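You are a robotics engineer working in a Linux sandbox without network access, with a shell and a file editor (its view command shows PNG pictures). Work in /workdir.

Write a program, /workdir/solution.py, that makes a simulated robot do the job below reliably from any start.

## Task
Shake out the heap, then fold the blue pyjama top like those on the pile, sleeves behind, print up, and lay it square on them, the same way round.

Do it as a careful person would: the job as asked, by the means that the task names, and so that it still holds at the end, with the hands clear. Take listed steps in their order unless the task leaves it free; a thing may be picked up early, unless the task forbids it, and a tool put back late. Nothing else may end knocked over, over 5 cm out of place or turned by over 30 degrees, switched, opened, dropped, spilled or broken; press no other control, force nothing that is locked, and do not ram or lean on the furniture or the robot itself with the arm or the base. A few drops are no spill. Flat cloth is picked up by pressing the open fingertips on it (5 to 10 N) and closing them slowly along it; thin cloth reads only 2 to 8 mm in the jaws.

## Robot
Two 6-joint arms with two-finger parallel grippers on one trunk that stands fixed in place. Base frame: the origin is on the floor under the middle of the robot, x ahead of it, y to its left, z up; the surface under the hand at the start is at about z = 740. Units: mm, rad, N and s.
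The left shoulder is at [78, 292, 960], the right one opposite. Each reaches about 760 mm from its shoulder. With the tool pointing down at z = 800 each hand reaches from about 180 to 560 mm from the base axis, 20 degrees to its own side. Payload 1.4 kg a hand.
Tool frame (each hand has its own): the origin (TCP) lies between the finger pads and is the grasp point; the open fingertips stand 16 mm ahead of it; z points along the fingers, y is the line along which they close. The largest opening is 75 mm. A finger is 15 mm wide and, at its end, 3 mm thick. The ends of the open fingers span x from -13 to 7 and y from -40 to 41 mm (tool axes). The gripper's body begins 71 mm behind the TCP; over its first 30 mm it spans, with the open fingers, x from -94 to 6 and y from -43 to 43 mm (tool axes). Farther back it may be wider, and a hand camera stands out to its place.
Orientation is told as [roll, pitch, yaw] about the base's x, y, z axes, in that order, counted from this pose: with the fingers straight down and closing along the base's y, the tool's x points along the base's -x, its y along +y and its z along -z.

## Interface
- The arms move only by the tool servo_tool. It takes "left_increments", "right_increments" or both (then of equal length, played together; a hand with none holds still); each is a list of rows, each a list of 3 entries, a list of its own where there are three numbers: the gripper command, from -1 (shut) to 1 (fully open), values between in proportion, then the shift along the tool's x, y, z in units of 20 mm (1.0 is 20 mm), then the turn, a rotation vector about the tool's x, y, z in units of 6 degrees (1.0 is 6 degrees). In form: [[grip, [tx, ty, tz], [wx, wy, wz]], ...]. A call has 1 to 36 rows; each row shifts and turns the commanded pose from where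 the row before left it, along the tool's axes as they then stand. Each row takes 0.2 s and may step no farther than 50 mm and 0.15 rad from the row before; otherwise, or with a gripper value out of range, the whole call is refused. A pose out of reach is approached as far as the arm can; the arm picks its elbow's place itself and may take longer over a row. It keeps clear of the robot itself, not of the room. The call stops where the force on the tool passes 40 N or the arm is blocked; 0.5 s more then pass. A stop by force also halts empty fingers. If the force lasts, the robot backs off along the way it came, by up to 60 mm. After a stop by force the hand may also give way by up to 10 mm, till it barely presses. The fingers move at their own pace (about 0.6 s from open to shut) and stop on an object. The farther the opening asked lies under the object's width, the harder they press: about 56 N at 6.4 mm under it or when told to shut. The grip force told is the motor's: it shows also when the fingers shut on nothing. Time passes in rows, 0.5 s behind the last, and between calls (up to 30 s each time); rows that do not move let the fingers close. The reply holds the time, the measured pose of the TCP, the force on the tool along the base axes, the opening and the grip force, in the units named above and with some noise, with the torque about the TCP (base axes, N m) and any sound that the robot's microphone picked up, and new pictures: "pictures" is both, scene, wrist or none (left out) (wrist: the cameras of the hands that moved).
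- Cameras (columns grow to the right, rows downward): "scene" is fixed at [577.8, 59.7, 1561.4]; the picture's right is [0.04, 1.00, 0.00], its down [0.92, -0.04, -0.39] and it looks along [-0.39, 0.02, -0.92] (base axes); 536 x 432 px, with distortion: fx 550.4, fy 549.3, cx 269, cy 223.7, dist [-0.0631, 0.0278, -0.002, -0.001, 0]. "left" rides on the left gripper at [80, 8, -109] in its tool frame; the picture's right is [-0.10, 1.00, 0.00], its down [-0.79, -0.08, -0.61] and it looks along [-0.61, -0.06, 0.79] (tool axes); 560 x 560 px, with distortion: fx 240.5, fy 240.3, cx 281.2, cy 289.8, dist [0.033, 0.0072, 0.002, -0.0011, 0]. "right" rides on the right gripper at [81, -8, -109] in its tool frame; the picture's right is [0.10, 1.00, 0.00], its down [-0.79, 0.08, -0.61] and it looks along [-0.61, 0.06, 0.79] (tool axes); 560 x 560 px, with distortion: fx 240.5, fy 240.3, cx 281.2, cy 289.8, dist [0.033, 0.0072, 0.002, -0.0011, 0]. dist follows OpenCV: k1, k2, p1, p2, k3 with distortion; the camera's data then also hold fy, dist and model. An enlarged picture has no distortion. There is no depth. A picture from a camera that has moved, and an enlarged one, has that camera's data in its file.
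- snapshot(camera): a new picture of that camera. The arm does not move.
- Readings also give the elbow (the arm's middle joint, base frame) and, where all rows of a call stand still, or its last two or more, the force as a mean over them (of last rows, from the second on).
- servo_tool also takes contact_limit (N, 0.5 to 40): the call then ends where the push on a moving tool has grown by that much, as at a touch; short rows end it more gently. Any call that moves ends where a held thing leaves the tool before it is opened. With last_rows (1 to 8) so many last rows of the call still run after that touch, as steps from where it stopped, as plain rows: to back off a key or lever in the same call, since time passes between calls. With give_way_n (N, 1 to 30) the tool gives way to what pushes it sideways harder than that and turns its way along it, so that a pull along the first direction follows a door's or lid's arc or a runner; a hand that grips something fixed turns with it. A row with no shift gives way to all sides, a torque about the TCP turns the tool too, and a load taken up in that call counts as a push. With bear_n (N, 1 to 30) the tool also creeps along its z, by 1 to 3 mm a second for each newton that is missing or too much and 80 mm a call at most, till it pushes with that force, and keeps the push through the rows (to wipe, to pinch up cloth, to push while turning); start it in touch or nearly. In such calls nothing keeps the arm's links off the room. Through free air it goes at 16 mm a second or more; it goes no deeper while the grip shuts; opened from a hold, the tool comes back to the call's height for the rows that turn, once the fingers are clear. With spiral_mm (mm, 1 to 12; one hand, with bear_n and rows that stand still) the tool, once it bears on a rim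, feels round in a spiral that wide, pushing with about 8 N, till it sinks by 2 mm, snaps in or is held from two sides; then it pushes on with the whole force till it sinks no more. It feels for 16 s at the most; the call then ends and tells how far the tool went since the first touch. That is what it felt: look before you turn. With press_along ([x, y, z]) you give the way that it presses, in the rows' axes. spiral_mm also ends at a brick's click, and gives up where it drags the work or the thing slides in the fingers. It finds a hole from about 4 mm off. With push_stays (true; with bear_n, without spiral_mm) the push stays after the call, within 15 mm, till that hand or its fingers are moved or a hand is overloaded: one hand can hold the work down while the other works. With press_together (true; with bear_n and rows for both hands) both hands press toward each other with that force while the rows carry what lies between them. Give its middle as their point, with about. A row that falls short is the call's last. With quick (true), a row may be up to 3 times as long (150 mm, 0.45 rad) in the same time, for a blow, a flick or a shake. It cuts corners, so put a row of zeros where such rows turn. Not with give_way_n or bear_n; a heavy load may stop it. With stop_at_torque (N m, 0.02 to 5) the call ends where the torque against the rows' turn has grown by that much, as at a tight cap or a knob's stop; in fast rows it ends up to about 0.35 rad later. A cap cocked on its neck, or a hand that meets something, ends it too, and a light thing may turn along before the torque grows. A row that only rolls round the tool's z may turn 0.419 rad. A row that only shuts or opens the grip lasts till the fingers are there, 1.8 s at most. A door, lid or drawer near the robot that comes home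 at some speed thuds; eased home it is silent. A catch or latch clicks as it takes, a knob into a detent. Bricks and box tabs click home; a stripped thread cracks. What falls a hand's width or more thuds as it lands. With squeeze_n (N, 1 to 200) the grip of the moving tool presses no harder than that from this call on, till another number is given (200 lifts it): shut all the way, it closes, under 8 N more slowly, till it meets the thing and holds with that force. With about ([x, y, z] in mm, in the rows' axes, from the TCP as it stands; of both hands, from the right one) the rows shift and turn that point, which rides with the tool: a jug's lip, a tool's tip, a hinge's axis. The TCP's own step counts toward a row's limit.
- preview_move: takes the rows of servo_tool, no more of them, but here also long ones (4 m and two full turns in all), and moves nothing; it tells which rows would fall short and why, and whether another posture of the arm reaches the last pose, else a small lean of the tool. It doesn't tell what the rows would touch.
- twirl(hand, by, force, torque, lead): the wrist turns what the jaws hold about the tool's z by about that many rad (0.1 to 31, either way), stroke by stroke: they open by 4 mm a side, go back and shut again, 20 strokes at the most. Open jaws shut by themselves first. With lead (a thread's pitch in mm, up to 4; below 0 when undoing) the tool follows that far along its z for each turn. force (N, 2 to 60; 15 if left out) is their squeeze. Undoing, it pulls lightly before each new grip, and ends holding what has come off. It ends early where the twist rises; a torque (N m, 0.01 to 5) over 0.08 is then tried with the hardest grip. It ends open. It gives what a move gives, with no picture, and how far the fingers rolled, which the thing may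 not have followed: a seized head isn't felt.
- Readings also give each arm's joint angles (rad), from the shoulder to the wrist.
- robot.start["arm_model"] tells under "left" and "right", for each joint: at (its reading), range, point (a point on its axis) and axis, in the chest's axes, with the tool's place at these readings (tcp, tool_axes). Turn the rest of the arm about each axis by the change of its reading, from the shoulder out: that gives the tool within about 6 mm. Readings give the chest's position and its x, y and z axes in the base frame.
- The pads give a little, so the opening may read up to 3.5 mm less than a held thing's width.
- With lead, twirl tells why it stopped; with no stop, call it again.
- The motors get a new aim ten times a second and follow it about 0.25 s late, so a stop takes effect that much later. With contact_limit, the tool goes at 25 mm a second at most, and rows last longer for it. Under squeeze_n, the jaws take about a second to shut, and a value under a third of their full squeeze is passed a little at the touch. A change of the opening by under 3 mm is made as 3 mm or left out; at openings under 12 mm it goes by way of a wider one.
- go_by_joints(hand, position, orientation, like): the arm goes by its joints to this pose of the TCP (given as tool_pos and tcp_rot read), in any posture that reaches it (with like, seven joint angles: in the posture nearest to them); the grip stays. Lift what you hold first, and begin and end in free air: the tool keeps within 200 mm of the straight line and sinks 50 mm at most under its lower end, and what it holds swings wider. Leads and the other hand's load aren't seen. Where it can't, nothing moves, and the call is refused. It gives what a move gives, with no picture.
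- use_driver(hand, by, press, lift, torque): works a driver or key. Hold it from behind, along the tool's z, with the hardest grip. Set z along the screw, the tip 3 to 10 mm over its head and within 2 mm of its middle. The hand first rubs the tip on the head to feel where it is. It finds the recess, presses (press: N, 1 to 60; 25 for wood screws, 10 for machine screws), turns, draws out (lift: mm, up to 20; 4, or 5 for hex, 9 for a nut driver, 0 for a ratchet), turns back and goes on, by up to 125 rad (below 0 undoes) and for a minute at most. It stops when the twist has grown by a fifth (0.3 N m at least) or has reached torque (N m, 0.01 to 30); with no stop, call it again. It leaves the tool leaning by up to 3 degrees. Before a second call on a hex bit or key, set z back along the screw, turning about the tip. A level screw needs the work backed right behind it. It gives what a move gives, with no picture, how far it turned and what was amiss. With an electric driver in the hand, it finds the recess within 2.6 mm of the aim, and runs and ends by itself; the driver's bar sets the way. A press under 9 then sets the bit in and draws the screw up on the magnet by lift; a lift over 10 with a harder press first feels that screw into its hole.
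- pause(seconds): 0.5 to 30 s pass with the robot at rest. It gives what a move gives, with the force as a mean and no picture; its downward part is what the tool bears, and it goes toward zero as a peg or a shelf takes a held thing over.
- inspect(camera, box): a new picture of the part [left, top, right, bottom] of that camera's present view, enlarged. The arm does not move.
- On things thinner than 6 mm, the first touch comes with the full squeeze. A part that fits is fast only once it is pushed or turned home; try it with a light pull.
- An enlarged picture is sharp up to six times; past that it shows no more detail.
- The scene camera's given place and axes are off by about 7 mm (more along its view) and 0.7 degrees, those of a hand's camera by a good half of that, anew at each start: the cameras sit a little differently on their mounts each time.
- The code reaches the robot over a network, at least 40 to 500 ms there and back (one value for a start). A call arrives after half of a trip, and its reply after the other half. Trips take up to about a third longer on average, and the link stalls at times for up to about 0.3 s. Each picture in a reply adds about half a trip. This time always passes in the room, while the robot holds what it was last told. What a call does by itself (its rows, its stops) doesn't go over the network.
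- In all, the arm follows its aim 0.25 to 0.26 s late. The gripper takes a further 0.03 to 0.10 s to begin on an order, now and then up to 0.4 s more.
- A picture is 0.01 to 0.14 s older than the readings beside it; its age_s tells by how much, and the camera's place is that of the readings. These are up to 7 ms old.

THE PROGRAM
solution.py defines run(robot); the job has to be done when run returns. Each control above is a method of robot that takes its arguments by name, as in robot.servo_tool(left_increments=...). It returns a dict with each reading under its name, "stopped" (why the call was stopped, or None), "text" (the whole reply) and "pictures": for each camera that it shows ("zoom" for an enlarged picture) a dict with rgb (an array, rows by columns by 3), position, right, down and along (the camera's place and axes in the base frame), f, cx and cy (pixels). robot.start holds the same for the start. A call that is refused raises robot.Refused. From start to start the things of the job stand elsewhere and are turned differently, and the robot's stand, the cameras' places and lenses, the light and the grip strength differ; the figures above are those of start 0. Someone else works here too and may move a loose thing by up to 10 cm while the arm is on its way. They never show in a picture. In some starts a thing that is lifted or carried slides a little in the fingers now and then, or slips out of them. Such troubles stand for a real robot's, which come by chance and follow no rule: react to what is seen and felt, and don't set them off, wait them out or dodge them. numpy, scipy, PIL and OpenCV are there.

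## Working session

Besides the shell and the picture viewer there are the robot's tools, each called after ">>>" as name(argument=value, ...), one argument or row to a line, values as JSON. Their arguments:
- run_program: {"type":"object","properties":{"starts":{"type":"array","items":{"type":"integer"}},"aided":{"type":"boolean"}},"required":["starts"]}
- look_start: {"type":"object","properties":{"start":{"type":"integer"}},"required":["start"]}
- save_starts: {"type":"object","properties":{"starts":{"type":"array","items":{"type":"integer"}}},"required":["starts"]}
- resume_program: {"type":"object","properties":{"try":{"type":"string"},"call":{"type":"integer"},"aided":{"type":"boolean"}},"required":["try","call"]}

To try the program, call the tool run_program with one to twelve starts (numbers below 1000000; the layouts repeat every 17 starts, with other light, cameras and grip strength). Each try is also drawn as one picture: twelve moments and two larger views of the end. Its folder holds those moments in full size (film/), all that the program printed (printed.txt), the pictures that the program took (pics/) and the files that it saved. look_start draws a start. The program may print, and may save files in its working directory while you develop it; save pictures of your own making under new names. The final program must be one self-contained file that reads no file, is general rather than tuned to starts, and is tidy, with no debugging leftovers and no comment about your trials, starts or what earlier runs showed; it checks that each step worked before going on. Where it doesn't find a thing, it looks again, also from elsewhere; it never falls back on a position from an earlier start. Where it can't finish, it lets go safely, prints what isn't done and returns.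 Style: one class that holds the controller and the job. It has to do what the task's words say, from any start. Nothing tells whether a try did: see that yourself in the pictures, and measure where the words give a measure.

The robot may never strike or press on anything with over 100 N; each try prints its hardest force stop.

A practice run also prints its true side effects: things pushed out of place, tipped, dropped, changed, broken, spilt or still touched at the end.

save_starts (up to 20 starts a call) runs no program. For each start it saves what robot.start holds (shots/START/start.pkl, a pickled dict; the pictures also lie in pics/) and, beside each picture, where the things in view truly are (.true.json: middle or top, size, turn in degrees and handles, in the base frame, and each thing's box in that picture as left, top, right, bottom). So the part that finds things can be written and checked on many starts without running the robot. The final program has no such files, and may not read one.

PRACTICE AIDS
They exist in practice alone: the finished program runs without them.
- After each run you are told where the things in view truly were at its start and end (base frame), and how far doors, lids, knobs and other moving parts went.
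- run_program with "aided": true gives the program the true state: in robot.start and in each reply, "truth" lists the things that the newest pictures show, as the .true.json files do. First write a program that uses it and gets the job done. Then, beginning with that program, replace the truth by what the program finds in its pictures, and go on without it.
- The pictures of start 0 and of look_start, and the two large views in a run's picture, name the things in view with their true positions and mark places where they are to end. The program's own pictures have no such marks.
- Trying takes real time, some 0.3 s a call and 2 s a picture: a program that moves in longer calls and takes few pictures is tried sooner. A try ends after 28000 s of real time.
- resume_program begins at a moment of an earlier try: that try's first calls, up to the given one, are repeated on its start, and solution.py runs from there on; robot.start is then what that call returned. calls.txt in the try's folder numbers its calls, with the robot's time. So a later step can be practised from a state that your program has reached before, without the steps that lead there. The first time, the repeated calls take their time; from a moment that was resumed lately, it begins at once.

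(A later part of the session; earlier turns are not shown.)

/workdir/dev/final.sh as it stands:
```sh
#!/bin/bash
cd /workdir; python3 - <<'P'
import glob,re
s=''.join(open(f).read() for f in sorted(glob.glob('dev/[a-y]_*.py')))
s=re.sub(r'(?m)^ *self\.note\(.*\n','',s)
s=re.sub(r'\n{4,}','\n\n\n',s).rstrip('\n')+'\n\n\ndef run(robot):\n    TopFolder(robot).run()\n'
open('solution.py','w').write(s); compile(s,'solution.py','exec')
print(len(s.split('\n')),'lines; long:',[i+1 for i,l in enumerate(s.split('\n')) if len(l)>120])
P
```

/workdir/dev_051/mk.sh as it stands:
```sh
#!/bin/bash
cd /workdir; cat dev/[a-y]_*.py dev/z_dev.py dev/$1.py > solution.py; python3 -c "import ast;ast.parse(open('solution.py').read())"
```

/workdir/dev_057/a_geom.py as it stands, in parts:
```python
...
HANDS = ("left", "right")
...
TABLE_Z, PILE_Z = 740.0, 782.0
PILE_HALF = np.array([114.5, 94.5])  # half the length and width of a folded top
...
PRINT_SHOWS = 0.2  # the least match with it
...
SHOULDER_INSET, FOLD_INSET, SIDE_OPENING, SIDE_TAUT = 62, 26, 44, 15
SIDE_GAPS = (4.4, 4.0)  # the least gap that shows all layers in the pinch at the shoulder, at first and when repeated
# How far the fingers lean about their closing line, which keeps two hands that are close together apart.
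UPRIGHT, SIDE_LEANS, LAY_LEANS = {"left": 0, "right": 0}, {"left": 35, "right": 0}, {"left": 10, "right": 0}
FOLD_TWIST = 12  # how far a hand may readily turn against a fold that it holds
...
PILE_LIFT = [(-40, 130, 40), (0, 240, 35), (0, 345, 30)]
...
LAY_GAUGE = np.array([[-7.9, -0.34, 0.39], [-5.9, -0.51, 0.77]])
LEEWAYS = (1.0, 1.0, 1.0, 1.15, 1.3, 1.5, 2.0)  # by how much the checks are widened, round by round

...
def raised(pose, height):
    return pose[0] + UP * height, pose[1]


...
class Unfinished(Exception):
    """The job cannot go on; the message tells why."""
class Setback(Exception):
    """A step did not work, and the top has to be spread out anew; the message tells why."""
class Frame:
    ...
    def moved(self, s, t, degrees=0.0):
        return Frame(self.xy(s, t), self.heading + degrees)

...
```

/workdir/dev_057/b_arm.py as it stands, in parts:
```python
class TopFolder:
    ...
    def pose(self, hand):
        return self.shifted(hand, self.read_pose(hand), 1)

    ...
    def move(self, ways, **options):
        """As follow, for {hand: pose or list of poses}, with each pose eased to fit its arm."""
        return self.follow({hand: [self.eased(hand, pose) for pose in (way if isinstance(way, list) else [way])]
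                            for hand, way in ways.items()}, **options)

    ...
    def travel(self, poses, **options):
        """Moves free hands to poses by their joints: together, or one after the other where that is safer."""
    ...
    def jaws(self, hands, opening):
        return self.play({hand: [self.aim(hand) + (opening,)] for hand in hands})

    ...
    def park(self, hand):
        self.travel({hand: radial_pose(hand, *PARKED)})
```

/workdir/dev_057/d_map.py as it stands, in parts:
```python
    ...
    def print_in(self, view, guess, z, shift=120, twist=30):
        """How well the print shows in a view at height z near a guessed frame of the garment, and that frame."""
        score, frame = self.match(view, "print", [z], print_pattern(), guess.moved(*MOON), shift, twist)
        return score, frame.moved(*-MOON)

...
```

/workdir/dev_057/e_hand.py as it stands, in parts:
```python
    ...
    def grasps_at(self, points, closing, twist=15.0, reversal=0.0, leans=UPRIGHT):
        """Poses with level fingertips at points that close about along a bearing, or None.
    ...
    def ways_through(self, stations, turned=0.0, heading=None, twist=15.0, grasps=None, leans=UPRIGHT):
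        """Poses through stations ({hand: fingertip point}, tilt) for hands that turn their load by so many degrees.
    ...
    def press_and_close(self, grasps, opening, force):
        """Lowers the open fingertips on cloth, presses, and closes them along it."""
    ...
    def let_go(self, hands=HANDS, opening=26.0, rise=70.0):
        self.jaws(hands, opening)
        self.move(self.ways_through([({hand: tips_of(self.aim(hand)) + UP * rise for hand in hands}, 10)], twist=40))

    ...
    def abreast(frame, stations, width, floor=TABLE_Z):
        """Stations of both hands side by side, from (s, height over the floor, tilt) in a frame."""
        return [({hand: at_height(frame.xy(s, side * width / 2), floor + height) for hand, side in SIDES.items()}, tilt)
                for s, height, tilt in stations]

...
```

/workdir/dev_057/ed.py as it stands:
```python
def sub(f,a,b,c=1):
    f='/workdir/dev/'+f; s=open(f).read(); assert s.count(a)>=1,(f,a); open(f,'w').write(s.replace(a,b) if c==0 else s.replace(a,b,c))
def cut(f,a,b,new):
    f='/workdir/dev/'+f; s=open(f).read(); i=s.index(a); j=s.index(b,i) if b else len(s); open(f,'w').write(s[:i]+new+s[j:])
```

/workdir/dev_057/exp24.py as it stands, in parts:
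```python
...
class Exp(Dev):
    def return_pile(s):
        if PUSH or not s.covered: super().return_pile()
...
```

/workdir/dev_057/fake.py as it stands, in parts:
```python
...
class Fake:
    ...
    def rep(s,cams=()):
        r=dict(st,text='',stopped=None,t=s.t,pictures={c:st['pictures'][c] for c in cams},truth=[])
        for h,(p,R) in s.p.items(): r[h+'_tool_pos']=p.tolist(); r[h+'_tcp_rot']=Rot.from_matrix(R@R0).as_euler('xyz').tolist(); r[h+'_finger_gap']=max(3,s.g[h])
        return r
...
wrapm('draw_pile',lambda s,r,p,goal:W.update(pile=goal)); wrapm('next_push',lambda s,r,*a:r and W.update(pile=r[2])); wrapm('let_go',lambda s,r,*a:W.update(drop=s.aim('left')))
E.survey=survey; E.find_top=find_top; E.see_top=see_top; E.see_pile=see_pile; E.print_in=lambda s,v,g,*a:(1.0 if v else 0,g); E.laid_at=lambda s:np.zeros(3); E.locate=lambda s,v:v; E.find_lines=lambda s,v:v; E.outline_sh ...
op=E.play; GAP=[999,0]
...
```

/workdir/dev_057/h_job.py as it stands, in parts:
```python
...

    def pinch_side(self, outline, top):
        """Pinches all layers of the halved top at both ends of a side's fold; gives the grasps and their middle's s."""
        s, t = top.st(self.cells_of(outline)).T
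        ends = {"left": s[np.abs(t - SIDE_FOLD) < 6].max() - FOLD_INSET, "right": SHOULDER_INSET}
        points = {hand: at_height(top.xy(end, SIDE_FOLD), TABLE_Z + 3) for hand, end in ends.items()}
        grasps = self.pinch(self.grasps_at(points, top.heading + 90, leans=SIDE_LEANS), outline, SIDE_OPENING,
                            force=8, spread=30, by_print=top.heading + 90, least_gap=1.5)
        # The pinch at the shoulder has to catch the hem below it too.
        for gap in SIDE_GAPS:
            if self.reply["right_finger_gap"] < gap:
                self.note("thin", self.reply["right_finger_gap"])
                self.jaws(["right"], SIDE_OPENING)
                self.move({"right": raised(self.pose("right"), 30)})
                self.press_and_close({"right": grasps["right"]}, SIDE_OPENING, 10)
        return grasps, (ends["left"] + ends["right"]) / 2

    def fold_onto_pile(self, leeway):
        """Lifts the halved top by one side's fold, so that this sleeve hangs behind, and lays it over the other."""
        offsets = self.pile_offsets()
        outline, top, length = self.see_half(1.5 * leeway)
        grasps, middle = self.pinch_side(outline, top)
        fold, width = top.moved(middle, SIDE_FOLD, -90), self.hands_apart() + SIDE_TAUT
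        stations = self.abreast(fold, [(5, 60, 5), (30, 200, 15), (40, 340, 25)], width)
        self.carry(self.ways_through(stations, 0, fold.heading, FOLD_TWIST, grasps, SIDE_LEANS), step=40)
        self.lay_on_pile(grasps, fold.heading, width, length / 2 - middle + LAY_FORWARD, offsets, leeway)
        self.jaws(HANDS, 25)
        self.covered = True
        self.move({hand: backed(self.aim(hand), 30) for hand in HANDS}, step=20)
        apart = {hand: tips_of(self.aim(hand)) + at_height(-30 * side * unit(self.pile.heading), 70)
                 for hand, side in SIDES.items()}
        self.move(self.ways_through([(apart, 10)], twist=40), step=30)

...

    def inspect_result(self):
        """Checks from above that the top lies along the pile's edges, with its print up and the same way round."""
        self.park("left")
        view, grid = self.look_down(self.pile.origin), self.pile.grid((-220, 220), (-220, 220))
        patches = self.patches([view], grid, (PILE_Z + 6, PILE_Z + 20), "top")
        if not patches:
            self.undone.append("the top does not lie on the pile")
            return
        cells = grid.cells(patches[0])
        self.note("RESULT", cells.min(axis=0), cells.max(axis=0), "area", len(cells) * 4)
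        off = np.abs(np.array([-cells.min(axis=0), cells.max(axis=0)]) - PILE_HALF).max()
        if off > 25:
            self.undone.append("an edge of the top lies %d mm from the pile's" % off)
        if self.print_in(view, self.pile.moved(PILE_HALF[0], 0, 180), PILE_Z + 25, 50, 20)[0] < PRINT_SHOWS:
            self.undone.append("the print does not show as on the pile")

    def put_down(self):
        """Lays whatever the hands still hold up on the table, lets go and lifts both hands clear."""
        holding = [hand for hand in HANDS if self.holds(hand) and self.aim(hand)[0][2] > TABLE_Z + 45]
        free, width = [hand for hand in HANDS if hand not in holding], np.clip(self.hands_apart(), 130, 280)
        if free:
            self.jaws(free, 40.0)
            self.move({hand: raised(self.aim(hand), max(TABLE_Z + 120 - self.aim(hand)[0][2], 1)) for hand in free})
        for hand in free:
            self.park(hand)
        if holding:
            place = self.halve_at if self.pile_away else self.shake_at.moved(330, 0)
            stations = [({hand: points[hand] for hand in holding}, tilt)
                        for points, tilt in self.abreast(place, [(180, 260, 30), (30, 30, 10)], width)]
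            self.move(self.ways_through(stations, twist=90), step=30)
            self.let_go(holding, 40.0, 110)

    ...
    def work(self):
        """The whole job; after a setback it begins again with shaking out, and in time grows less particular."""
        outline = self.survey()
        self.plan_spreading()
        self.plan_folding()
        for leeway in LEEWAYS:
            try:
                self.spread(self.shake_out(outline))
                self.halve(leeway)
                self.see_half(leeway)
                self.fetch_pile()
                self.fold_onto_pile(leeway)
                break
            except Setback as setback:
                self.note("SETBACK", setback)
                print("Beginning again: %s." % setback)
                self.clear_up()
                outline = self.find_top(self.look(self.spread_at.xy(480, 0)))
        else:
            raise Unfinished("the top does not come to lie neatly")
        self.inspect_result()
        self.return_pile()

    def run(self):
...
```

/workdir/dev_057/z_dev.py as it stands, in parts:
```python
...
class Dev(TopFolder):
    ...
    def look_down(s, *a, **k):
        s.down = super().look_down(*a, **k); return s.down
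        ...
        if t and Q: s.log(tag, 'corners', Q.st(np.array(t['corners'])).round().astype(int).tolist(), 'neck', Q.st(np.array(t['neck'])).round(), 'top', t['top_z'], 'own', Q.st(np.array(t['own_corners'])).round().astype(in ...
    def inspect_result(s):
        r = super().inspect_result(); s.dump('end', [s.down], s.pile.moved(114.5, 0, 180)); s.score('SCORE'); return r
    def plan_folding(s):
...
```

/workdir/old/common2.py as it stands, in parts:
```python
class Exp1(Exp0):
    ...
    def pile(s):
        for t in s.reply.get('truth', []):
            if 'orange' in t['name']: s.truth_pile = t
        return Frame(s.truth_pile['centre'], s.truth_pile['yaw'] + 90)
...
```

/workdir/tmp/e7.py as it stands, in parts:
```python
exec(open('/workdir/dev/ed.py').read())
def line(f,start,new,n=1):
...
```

```bash
cd /workdir; python3 - <<'P'
exec(open('/workdir/dev/ed.py').read())
f='dev/h_job.py'
s=open(f).read()
a=s.index('    def inspect_result(self):'); b=s.index('    def put_down(self):')
s=s[:a]+'''    def flaws(self):
        """Looks from above whether the top lies square along the pile's edges, print up; lists what is wrong."""
        self.park("left")
        view, grid = self.look_down(self.pile.origin), self.pile.grid((-220, 220), (-220, 220))
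        patches = self.patches([view], grid, (PILE_Z + 6, PILE_Z + 20), "top")
        if not patches:
            return ["the top does not lie on the pile"]
        cells = grid.cells(patches[0])
        off = np.abs(np.array([-cells.min(axis=0), cells.max(axis=0)]) - PILE_HALF).max()
        s, t = cells.T
        slant = np.ptp([s[np.abs(t - (t.min() + t.max()) / 2 - column) < 8].min(initial=0) for column in (-60, 60)])
        score, _ = self.print_in(view, self.pile.moved(PILE_HALF[0], 0, 180), PILE_Z + 25, 50, 20)
        self.note("RESULT", cells.min(axis=0), cells.max(axis=0), "slant", slant)
        found = {"an edge of the top lies %d mm from the pile's" % off: off > MOST_OFF,
                 "the top does not lie square": slant > MOST_SLANT,
                 "the print does not show as on the pile": score < PRINT_SHOWS}
        return [flaw for flaw in found if found[flaw]]

    def take_off(self):
        """Pinches the top at both ends of its near side and lifts it off the pile; tells whether that worked."""
        across = self.pile.moved(0, 0, 90)
        grasps = self.grasps_at(self.abreast(across, [(-50, 3, 0)], 140, PILE_Z)[0][0], across.heading, leans=SIDE_LEANS)
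        self.opening = dict.fromkeys(HANDS, SIDE_OPENING)
        if grasps and self.travel({hand: raised(pose, 90) for hand, pose in grasps.items()}):
            self.press_and_close(grasps, SIDE_OPENING, 7)
        if not all(map(self.holds, HANDS)):
            self.let_go(opening=SIDE_OPENING)
            return False
        stations = self.abreast(across, PILE_LIFT, 140, PILE_Z)
        self.move(self.ways_through(stations, 0, across.heading, FOLD_TWIST, grasps, SIDE_LEANS), step=40)
        self.covered = not any(map(self.holds, HANDS))
        return not self.covered

'''+s[b:]
s=s.replace('''                self.fold_onto_pile(leeway)
                break
''','''                self.fold_onto_pile(leeway)
                flaws = self.flaws()
                if flaws and leeway < LEEWAYS[-2] and self.take_off():
                    raise Setback(flaws[0])
                break
''').replace('''        self.inspect_result()
        self.return_pile()
''','''        self.undone += flaws
        self.return_pile()
''').replace("def pinch_side(self, outline, top):","def pinch_side(self, outline, top, leeway):").replace("self.pinch_side(outline, top)","self.pinch_side(outline, top, leeway)")
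s=s.replace('''        for gap in SIDE_GAPS:
            if self.reply["right_finger_gap"] < gap:
                self.note("thin", self.reply["right_finger_gap"])
                self.jaws(["right"], SIDE_OPENING)
                self.move({"right": raised(self.pose("right"), 30)})
                self.press_and_close({"right": grasps["right"]}, SIDE_OPENING, 10)
''','''        for gap in SIDE_GAPS[:-1]:
            if self.reply["right_finger_gap"] < gap:
                self.note("thin", self.reply["right_finger_gap"])
                self.jaws(["right"], SIDE_OPENING)
                self.move({"right": raised(self.pose("right"), 30)})
                self.press_and_close({"right": grasps["right"]}, SIDE_OPENING, 10)
        if self.reply["right_finger_gap"] < SIDE_GAPS[-1] / leeway:
            self.jaws(HANDS, SIDE_OPENING)
            raise Setback("the pinch at the shoulder misses the hem")
''')
open(f,'w').write(s)
sub('dev/a_geom.py','SIDE_GAPS = (4.4, 4.0)  # the least gap that shows all layers in the pinch at the shoulder, at first and when repeated','SIDE_GAPS = (4.4, 4.0, 3.7)  # the least gap that shows all layers in the pinch at the shoulder, try by try')
sub('dev/a_geom.py','LEEWAYS = (','MOST_OFF, MOST_SLANT = 26, 23  # how far, as seen from above, an edge may lie off the pile\'s and the fold may slant\nLEEWAYS = (')
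sub('dev/z_dev.py','''    def inspect_result(s):
        r = super().inspect_result();''','''    def flaws(s):
        r = super().flaws();''')
P
cat > dev/exp25.py <<'P'
exec_marker = 0
P
sed 's/^LEEWAYS = .*/LEEWAYS = (1.0, 1.0, 1.3)/' dev/exp24.py > dev/exp25.py; cat >> dev/exp25.py <<'P'
FORCE = False
_Exp2 = Exp
class Exp(_Exp2):
    def flaws(s):
        r = super().flaws()
        if FORCE and 'truth' in s.reply and not hasattr(s, 'forced'): s.forced = 1; return ['forced']
        return r
    def see_half(s, leeway):
        r = super().see_half(leeway)
        if hasattr(s, 'forced'): raise Unfinished('enough')
        return r
V3 = dict(FORCE=True, LEEWAYS=(1.0, 1.0, 1.3, 1.3))
VAR = {130: V3, 305: V3, 1: V3, 11: V3, 227: V3}
P
bash dev/mk.sh exp25; export OMP_NUM_THREADS=1; sed -i 's/E.laid_at=lambda s:np.zeros(3)/E.laid_at=lambda s:np.zeros(2)/; s/max(3,s.g\[h\])/max(5,s.g[h])/' dev/fake.py; (timeout 250 python3 dev/fake.py 1 2>&1 | tail -8) & (timeout 250 python3 dev/fake.py 11 2>&1 | tail -8); wait
```

```text
Not done: name 'MOST_OFF' is not defined.
11 t 227 gap [ 44. 117.] pushes 5 ['EXC NameError("name \'MOST_OFF\' is not defined") [(\'run\', 1677), (\'work\', 1660), (\'flaws\', 1771), (\'flaws\', 1607)]']
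Not done: name 'MOST_OFF' is not defined.
1 t 290 gap [44. 74.] pushes 9 ['EXC NameError("name \'MOST_OFF\' is not defined") [(\'run\', 1677), (\'work\', 1660), (\'flaws\', 1771), (\'flaws\', 1607)]']
Traceback (most recent call last):
  File "<stdin>", line 68, in <module>
  File "<string>", line 2, in sub
FileNotFoundError: [Errno 2] No such file or directory: '/workdir/dev/dev/a_geom.py'
```

```bash
cd /workdir; python3 - <<'P'
exec(open('/workdir/dev/ed.py').read())
sub('a_geom.py','SIDE_GAPS = (4.4, 4.0)  # the least gap that shows all layers in the pinch at the shoulder, at first and when repeated','SIDE_GAPS = (4.4, 4.0, 3.7)  # the least gap that shows all layers in the pinch at the shoulder, try by try')
sub('a_geom.py','LEEWAYS = (','MOST_OFF, MOST_SLANT = 26, 23  # how far, as seen from above, an edge may lie off the pile\'s and the fold may slant\nLEEWAYS = (')
sub('z_dev.py','''    def inspect_result(s):
        r = super().inspect_result();''','''    def flaws(s):
        r = super().flaws();''')
P
bash dev/mk.sh exp25; export OMP_NUM_THREADS=1; (timeout 280 python3 dev/fake.py 1 2>&1 | tail -8) & (timeout 280 python3 dev/fake.py 11 2>&1 | tail -8); wait
```

```text
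Beginning again: forced.
Not done: the top is not folded on the pile: enough.
11 t 321 gap [ 19. 144.] pushes 5 ["EXC Unfinished('enough') [('run', 1678), ('work', 1658), ('see_half', 1777)]"]
Beginning again: forced.
Not done: the top is not folded on the pile: enough.
1 t 386 gap [ 44. 369.] pushes 9 ["EXC Unfinished('enough') [('run', 1678), ('work', 1658), ('see_half', 1777)]"]
```

>>> run_program(
  starts=[256,273,307,239,130,305,315,316,314,319,313,308],
  aided=true,
)

```text
start 256: the program ran to its end; ended at 530 s after 275 calls; force stops 5, the hardest at 41 N; side effects: none; picture: runs/058_start256/film.png
truly, at the start (base frame, mm): blue pyjama top middle [393.0, -330.0, 771.0], its own corners (two of the hem, then the upper outer ends) [[326.0, -289.0, 741.0], [390.0, -325.0, 742.0], [373.0, -442.0, 741.0], [395.0, -238.0, 741.0]], the middle of its top edge [446.0, -401.0, 745.0], 21% lying open
truly, at the end (base frame, mm): blue pyjama top middle [-107.0, -821.0, 791.0], its own corners (two of the hem, then the upper outer ends) [[-46.0, -851.0, 783.0], [-25.0, -898.0, 783.0], [-77.0, -803.0, 799.0], [-116.0, -828.0, 783.0]], the middle of its top edge [-16.0, -885.0, 793.0], 29% lying open
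The top lies folded on the pile.

start 273: the program ran to its end; ended at 317 s after 117 calls; force stops 0; side effects: none; picture: runs/058_start273/film.png
truly, at the start (base frame, mm): blue pyjama top middle [393.0, -330.0, 771.0], its own corners (two of the hem, then the upper outer ends) [[326.0, -289.0, 741.0], [390.0, -325.0, 742.0], [373.0, -442.0, 741.0], [395.0, -238.0, 741.0]], the middle of its top edge [446.0, -401.0, 745.0], 21% lying open
truly, at the end (base frame, mm): blue pyjama top middle [413.0, -276.0, 746.0], its own corners (two of the hem, then the upper outer ends) [[533.0, -416.0, 742.0], [327.0, -467.0, 756.0], [347.0, -178.0, 741.0], [628.0, -219.0, 741.0]], the middle of its top edge [412.0, -86.0, 742.0], 76% lying open
Beginning again: the fold across the top is not straight.
Beginning again: the cloth slipped out of a hand.
Beginning again: a pinch finds no cloth.
Not done: the top is not folded on the pile: the top does not come to lie neatly.

start 307: the program ran to its end; ended at 391 s after 139 calls; force stops 1, the hardest at 40 N; side effects: none; picture: runs/058_start307/film.png
truly, at the start (base frame, mm): blue pyjama top middle [393.0, -330.0, 771.0], its own corners (two of the hem, then the upper outer ends) [[326.0, -289.0, 741.0], [390.0, -325.0, 742.0], [373.0, -442.0, 741.0], [395.0, -238.0, 741.0]], the middle of its top edge [446.0, -401.0, 745.0], 21% lying open
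truly, at the end (base frame, mm): blue pyjama top middle [519.0, -309.0, 748.0], its own corners (two of the hem, then the upper outer ends) [[273.0, -260.0, 753.0], [416.0, -502.0, 757.0], [624.0, -354.0, 756.0], [483.0, -117.0, 741.0]], the middle of its top edge [668.0, -243.0, 742.0], 75% lying open
Beginning again: the fold across the top is not straight.
Beginning again: the top does not lie flat.
Beginning again: the top cannot be reached as it lies.
Not done: the top is not folded on the pile: the top does not come to lie neatly.

start 239: the program ran to its end; ended at 564 s after 241 calls; force stops 7, the hardest at 41 N; side effects: none; picture: runs/058_start239/film.png
truly, at the start (base frame, mm): blue pyjama top middle [393.0, -330.0, 771.0], its own corners (two of the hem, then the upper outer ends) [[326.0, -289.0, 741.0], [390.0, -325.0, 742.0], [373.0, -442.0, 741.0], [395.0, -238.0, 741.0]], the middle of its top edge [446.0, -401.0, 745.0], 21% lying open
truly, at the end (base frame, mm): blue pyjama top middle [-87.0, -817.0, 795.0], its own corners (two of the hem, then the upper outer ends) [[19.0, -870.0, 783.0], [-27.0, -893.0, 783.0], [-116.0, -802.0, 794.0], [-81.0, -848.0, 783.0]], the middle of its top edge [1.0, -875.0, 794.0], 29% lying open
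The top lies folded on the pile.

start 130: the program ran to its end; ended at 541 s after 250 calls; force stops 0; side effects: none; picture: runs/058_start130/film.png
truly, at the start (base frame, mm): blue pyjama top middle [452.0, 57.0, 771.0], its own corners (two of the hem, then the upper outer ends) [[374.0, 61.0, 741.0], [447.0, 61.0, 742.0], [489.0, -50.0, 741.0], [409.0, 140.0, 741.0]], the middle of its top edge [533.0, 22.0, 745.0], 21% lying open
truly, at the end (base frame, mm): blue pyjama top middle [405.0, 19.0, 750.0], its own corners (two of the hem, then the upper outer ends) [[341.0, -235.0, 743.0], [476.0, 0.0, 742.0], [393.0, 242.0, 742.0], [615.0, -60.0, 750.0]], the middle of its top edge [368.0, 7.0, 759.0], 43% lying open
Beginning again: forced.
Beginning again: the hem does not lie free.
Beginning again: the hem does not lie free.
Beginning again: the hem does not lie free.
Not done: the top is not folded on the pile: the top does not come to lie neatly.

start 305: the program ran to its end; ended at 665 s after 323 calls; force stops 1, the hardest at 40 N; side effects: none; picture: runs/058_start305/film.png
truly, at the start (base frame, mm): blue pyjama top middle [383.0, -106.0, 771.0], its own corners (two of the hem, then the upper outer ends) [[341.0, -41.0, 741.0], [383.0, -101.0, 742.0], [317.0, -198.0, 741.0], [425.0, -24.0, 741.0]], the middle of its top edge [401.0, -193.0, 745.0], 20% lying open
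truly, at the end (base frame, mm): blue pyjama top middle [506.0, -89.0, 745.0], its own corners (two of the hem, then the upper outer ends) [[284.0, -242.0, 750.0], [280.0, 58.0, 744.0], [566.0, 66.0, 741.0], [647.0, -261.0, 761.0]], the middle of its top edge [706.0, -87.0, 742.0], 91% lying open
Beginning again: the cloth slipped out of a hand.
Beginning again: forced.
Beginning again: the hem does not lie free.
Beginning again: the print does not show.
Not done: the top is not folded on the pile: the top does not come to lie neatly.

start 315: the program ran to its end; ended at 402 s after 172 calls; force stops 1, the hardest at 40 N; side effects: none; picture: runs/058_start315/film.png
truly, at the start (base frame, mm): blue pyjama top middle [443.0, 264.0, 771.0], its own corners (two of the hem, then the upper outer ends) [[382.0, 216.0, 741.0], [437.0, 263.0, 742.0], [541.0, 207.0, 741.0], [357.0, 298.0, 741.0]], the middle of its top edge [528.0, 290.0, 745.0], 20% lying open
truly, at the end (base frame, mm): blue pyjama top middle [751.0, -267.0, 793.0], its own corners (two of the hem, then the upper outer ends) [[785.0, -162.0, 783.0], [822.0, -198.0, 789.0], [732.0, -253.0, 791.0], [800.0, -249.0, 782.0]], the middle of its top edge [801.0, -178.0, 797.0], 28% lying open
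The top lies folded on the pile.

start 316: the program ran to its end; ended at 379 s after 202 calls; force stops 0; side effects: none; picture: runs/058_start316/film.png
truly, at the start (base frame, mm): blue pyjama top middle [433.0, 95.0, 771.0], its own corners (two of the hem, then the upper outer ends) [[355.0, 85.0, 741.0], [427.0, 97.0, 742.0], [487.0, -4.0, 741.0], [376.0, 169.0, 741.0]], the middle of its top edge [519.0, 74.0, 745.0], 20% lying open
truly, at the end (base frame, mm): blue pyjama top middle [533.0, -667.0, 796.0], its own corners (two of the hem, then the upper outer ends) [[629.0, -642.0, 784.0], [643.0, -669.0, 783.0], [544.0, -636.0, 791.0], [544.0, -709.0, 782.0]], the middle of its top edge [626.0, -627.0, 793.0], 27% lying open
The top lies folded on the pile.

start 314: the program ran to its end; ended at 351 s after 155 calls; force stops 0; side effects: none; picture: runs/058_start314/film.png
truly, at the start (base frame, mm): blue pyjama top middle [493.0, 34.0, 771.0], its own corners (two of the hem, then the upper outer ends) [[421.0, 4.0, 741.0], [488.0, 35.0, 742.0], [572.0, -48.0, 741.0], [420.0, 90.0, 741.0]], the middle of its top edge [582.0, 36.0, 745.0], 21% lying open
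truly, at the end (base frame, mm): blue pyjama top middle [485.0, -585.0, 794.0], its own corners (two of the hem, then the upper outer ends) [[566.0, -518.0, 783.0], [610.0, -571.0, 788.0], [506.0, -536.0, 789.0], [515.0, -616.0, 782.0]], the middle of its top edge [566.0, -524.0, 792.0], 28% lying open
The top lies folded on the pile.

start 319: the program ran to its end; ended at 353 s after 173 calls; force stops 0; side effects: none; picture: runs/058_start319/film.png
truly, at the start (base frame, mm): blue pyjama top middle [455.0, 94.0, 771.0], its own corners (two of the hem, then the upper outer ends) [[377.0, 92.0, 741.0], [450.0, 96.0, 742.0], [499.0, -11.0, 741.0], [407.0, 173.0, 741.0]], the middle of its top edge [538.0, 63.0, 745.0], 21% lying open
truly, at the end (base frame, mm): blue pyjama top middle [481.0, -618.0, 793.0], its own corners (two of the hem, then the upper outer ends) [[553.0, -574.0, 783.0], [613.0, -638.0, 783.0], [528.0, -578.0, 787.0], [500.0, -656.0, 782.0]], the middle of its top edge [572.0, -559.0, 787.0], 28% lying open
The top lies folded on the pile.

start 313: the program ran to its end; ended at 462 s after 197 calls; force stops 0; side effects: none; picture: runs/058_start313/film.png
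truly, at the start (base frame, mm): blue pyjama top middle [496.0, 72.0, 771.0], its own corners (two of the hem, then the upper outer ends) [[459.0, 140.0, 741.0], [496.0, 77.0, 742.0], [422.0, -15.0, 741.0], [544.0, 151.0, 741.0]], the middle of its top edge [507.0, -16.0, 745.0], 20% lying open
truly, at the end (base frame, mm): blue pyjama top middle [47.0, -579.0, 796.0], its own corners (two of the hem, then the upper outer ends) [[149.0, -585.0, 786.0], [143.0, -626.0, 783.0], [90.0, -565.0, 788.0], [51.0, -613.0, 783.0]], the middle of its top edge [155.0, -588.0, 789.0], 29% lying open
The top lies folded on the pile.

start 308: the program ran to its end; ended at 428 s after 197 calls; force stops 0; side effects: none; picture: runs/058_start308/film.png
truly, at the start (base frame, mm): blue pyjama top middle [428.0, 15.0, 771.0], its own corners (two of the hem, then the upper outer ends) [[379.0, 75.0, 741.0], [427.0, 20.0, 742.0], [373.0, -85.0, 741.0], [461.0, 102.0, 741.0]], the middle of its top edge [456.0, -69.0, 745.0], 21% lying open
truly, at the end (base frame, mm): blue pyjama top middle [48.0, -598.0, 794.0], its own corners (two of the hem, then the upper outer ends) [[115.0, -697.0, 783.0], [71.0, -679.0, 786.0], [82.0, -617.0, 792.0], [19.0, -620.0, 782.0]], the middle of its top edge [76.0, -703.0, 793.0], 29% lying open
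The top lies folded on the pile.
```

```bash
cd /workdir; bash dev/final.sh; OMP_NUM_THREADS=1 timeout 60 python3 dev/st.py 058 256,273,307,239,130,305 'cuffs,flap,flat,hem,end' 2.4 14; for s in 256 239 315 316 314 319 313 308; do echo $s $(grep -E "^(SCORE|RESULT)" runs/058_start$s/log.txt | cut -c1-110); grep -E "^score" runs/058_start$s/log.txt | tail -1; grep ^PILE runs/058_start$s/log.txt | tail -1; done; grep -E "stopped|force" runs/058_start{256,239,315}/log.txt | cut -c1-260
```

```text
1680 lines; long: [1603]
256 RESULT [-92. -84.] [118. 106.] slant 0.0 SCORE corners [[107, -76], [114, 87], [-99, 120], [-89, -78]] neck [109. 4.] top 814.0 own [[68, 19], [107,
score corners [[-95, -76], [108, -76], [108, 88], [-90, 127]] neck [107.   3.] top 816.0 own [[65, 20], [105, -13], [16, 48], [-8, 8]]
PILE right true [-113. -839.] -27.0 seen [-1.6 12.9] 0 green [ 3.4 19.7] -2.0
239 RESULT [-100. -88.] [108. 108.] slant 4.0 SCORE corners [[91, -71], [121, 90], [-100, 99], [-95, -76]] neck [96. 15.] top 827.0 own [[107, 29], [84, -12
score corners [[-92, -89], [94, -79], [122, 82], [-96, 91]] neck [97.  8.] top 828.0 own [[109, 22], [85, -23], [-40, -2], [15, -19]]
PILE right true [ -82. -824.] -36.0 seen [-6.6 -4.5] 6 green [ 1.4 13.4] -4.0
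315 RESULT [-112. -86.] [104. 102.] slant 6.0 SCORE corners [[90, -84], [95, 93], [-117, 85], [-111, -82]] neck [82. -2.] top 818.0 own [[87, 22], [73, -30]
score corners [[-110, -95], [95, -84], [90, 92], [-123, 73]] neck [81. -2.] top 816.0 own [[87, 20], [74, -30], [-19, 20], [19, -37]]
PILE right true [ 759. -247.] 60.0 seen [-28.7   5.7] 0 green [2.  4.6] -8.0
316 RESULT [-110. -78.] [104. 104.] slant 6.0 SCORE corners [[105, -79], [109, 84], [-113, 83], [-101, -80]] neck [91. 12.] top 820.0 own [[86, -3], [91, -3
score corners [[-100, -87], [108, -75], [100, 87], [-121, 72]] neck [87. 14.] top 820.0 own [[86, -2], [91, -32], [7, 30], [-16, -39]]
PILE right true [ 547. -667.] 18.0 seen [ 0.3 17.2] 1 green [-0.4 11.7] -14.0
314 RESULT [-116. -88.] [106. 98.] slant 20.0 SCORE corners [[107, -82], [97, 100], [-127, 83], [-95, -75]] neck [88. 29.] top 819.0 own [[90, 36], [104, -3
score corners [[-94, -81], [111, -79], [89, 103], [-131, 77]] neck [85. 30.] top 817.0 own [[87, 35], [105, -31], [25, 45], [0, -32]]
PILE right true [ 502. -587.] 25.0 seen [-23.7  18.2] 1 green [ 1.  11.7] -11.0
319 RESULT [-114. -90.] [110. 104.] slant 18.0 SCORE corners [[102, -88], [82, 108], [-128, 86], [-96, -73]] neck [99. 30.] top 816.0 own [[72, 24], [105, -5
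score corners [[-95, -77], [105, -82], [91, 93], [-134, 80]] neck [92. 38.] top 812.0 own [[70, 30], [105, -50], [45, 34], [-7, -30]]
PILE right true [ 497. -625.] 19.0 seen [-0.4 17. ] 2 green [ 7.1 17.6] -9.0
313 RESULT [-102. -88.] [112. 112.] slant 0.0 SCORE corners [[98, -89], [112, 88], [-98, 92], [-103, -70]] neck [103. 10.] top 831.0 own [[98, 13], [96, -3
score corners [[-111, -72], [91, -88], [103, 89], [-108, 90]] neck [94. 11.] top 829.0 own [[88, 13], [87, -29], [27, 25], [-6, -27]]
PILE right true [  60. -587.] -7.0 seen [-4.1 13.2] -2 green [0.7 2.1] -4.0
308 RESULT [-112. -84.] [112. 108.] slant 4.0 SCORE corners [[83, -84], [113, 93], [-107, 97], [-115, -69]] neck [97. 3.] top 820.0 own [[104, 40], [72, 6]
score corners [[94, -92], [124, 84], [-95, 91], [-105, -74]] neck [108.  -5.] top 818.0 own [[115, 34], [83, -2], [29, 30], [10, -30]]
PILE right true [  44. -600.] -70.0 seen [-7.1 -0.1] -4 green [-9.2  9.7] -2.0
runs/058_start256/log.txt:t 455.0 real 2187 ['stopped in row 2 (right hand): the force on the tool passed its limit at 41 N (the readings are from after the stop); the commanded pose is now the measured one'] | r [ -76 -685  767] e[38 57 -2] F[-1 -3  1] g0.0
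runs/058_start256/log.txt:t 467.2 real 2213 ['stopped in row 1 (right hand): the force on the tool passed its limit at 40 N (the readings are from after the stop); the commanded pose is now the measured one'] | r [ -20 -705  763] e[15 12  2] F[ 0 -1  0] g0.0
runs/058_start256/log.txt:t 479.6 real 2245 ['stopped in row 1 (right hand): the force on the tool passed its limit at 40 N (the readings are from after the stop); the commanded pose is now the measured one'] | r [ -88 -671  764] e[11 11  2] F[0 1 0] g0.0
runs/058_start256/log.txt:t 491.9 real 2263 ['stopped in row 2 (right hand): the force on the tool passed its limit at 40 N (the readings are from after the stop); the commanded pose is now the measured one'] | r [ -82 -703  766] e[27 66 -1] F[-1 -2  6] g0.0
runs/058_start256/log.txt:t 517.1 real 2327 ['stopped in row 1 (right hand): the force on the tool passed its limit at 40 N (the readings are from after the stop); the commanded pose is now the measured one'] | r [-135 -705  763] e[11  9  4] F[-1  0  1] g0.0
runs/058_start239/log.txt:t 434.4 real 2026 ['stopped in row 1 (right hand): the force on the tool passed its limit at 40 N (the readings are from after the stop); the commanded pose is now the measured one'] | r [  -7 -682  769] e[12 14 -5] F[0 0 1] g0.0
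runs/058_start239/log.txt:t 446.5 real 2043 ['stopped in row 1 (right hand): the force on the tool passed its limit at 40 N (the readings are from after the stop); the commanded pose is now the measured one'] | r [ -59 -609  764] e[ 4 16  1] F[0 0 0] g0.0
runs/058_start239/log.txt:t 464.3 real 2091 ['stopped in row 1 (right hand): the force on the tool passed its limit at 40 N (the readings are from after the stop); the commanded pose is now the measured one'] | r [ -71 -686  765] e[23 20  1] F[-1 -2  0] g0.0
runs/058_start239/log.txt:t 479.4 real 2122 ['stopped in row 2 (right hand): the force on the tool passed its limit at 41 N (the readings are from after the stop); the commanded pose is now the measured one'] | r [ -91 -697  766] e[30 60  1] F[-1 -3  1] g0.0
runs/058_start239/log.txt:t 523.6 real 2224 ['stopped in row 1 (right hand): the force on the tool passed its limit at 40 N (the readings are from after the stop); the commanded pose is now the measured one'] | r [ -92 -696  763] e[ 7 10  4] F[ 1  0 -1] g0.0
runs/058_start239/log.txt:t 536.0 real 2245 ['stopped in row 1 (right hand): the force on the tool passed its limit at 40 N (the readings are from after the stop); the commanded pose is now the measured one'] | r [ -97 -687  763] e[ 7 12  3] F[ 0 -2 -1] g0.0
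runs/058_start239/log.txt:t 548.3 real 2263 ['stopped in row 1 (right hand): the force on the tool passed its limit at 40 N (the readings are from after the stop); the commanded pose is now the measured one'] | r [ -55 -711  763] e[ 4 15  3] F[0 0 2] g0.0
runs/058_start315/log.txt:t 327.3 real 1819 ['stopped in row 1 (right hand): the force on the tool passed its limit at 40 N (the readings are from after the stop); the commanded pose is now the measured one'] | r [499 -84 767] e[-9  4 -5] F[ 1  1 -1] g0.0
```

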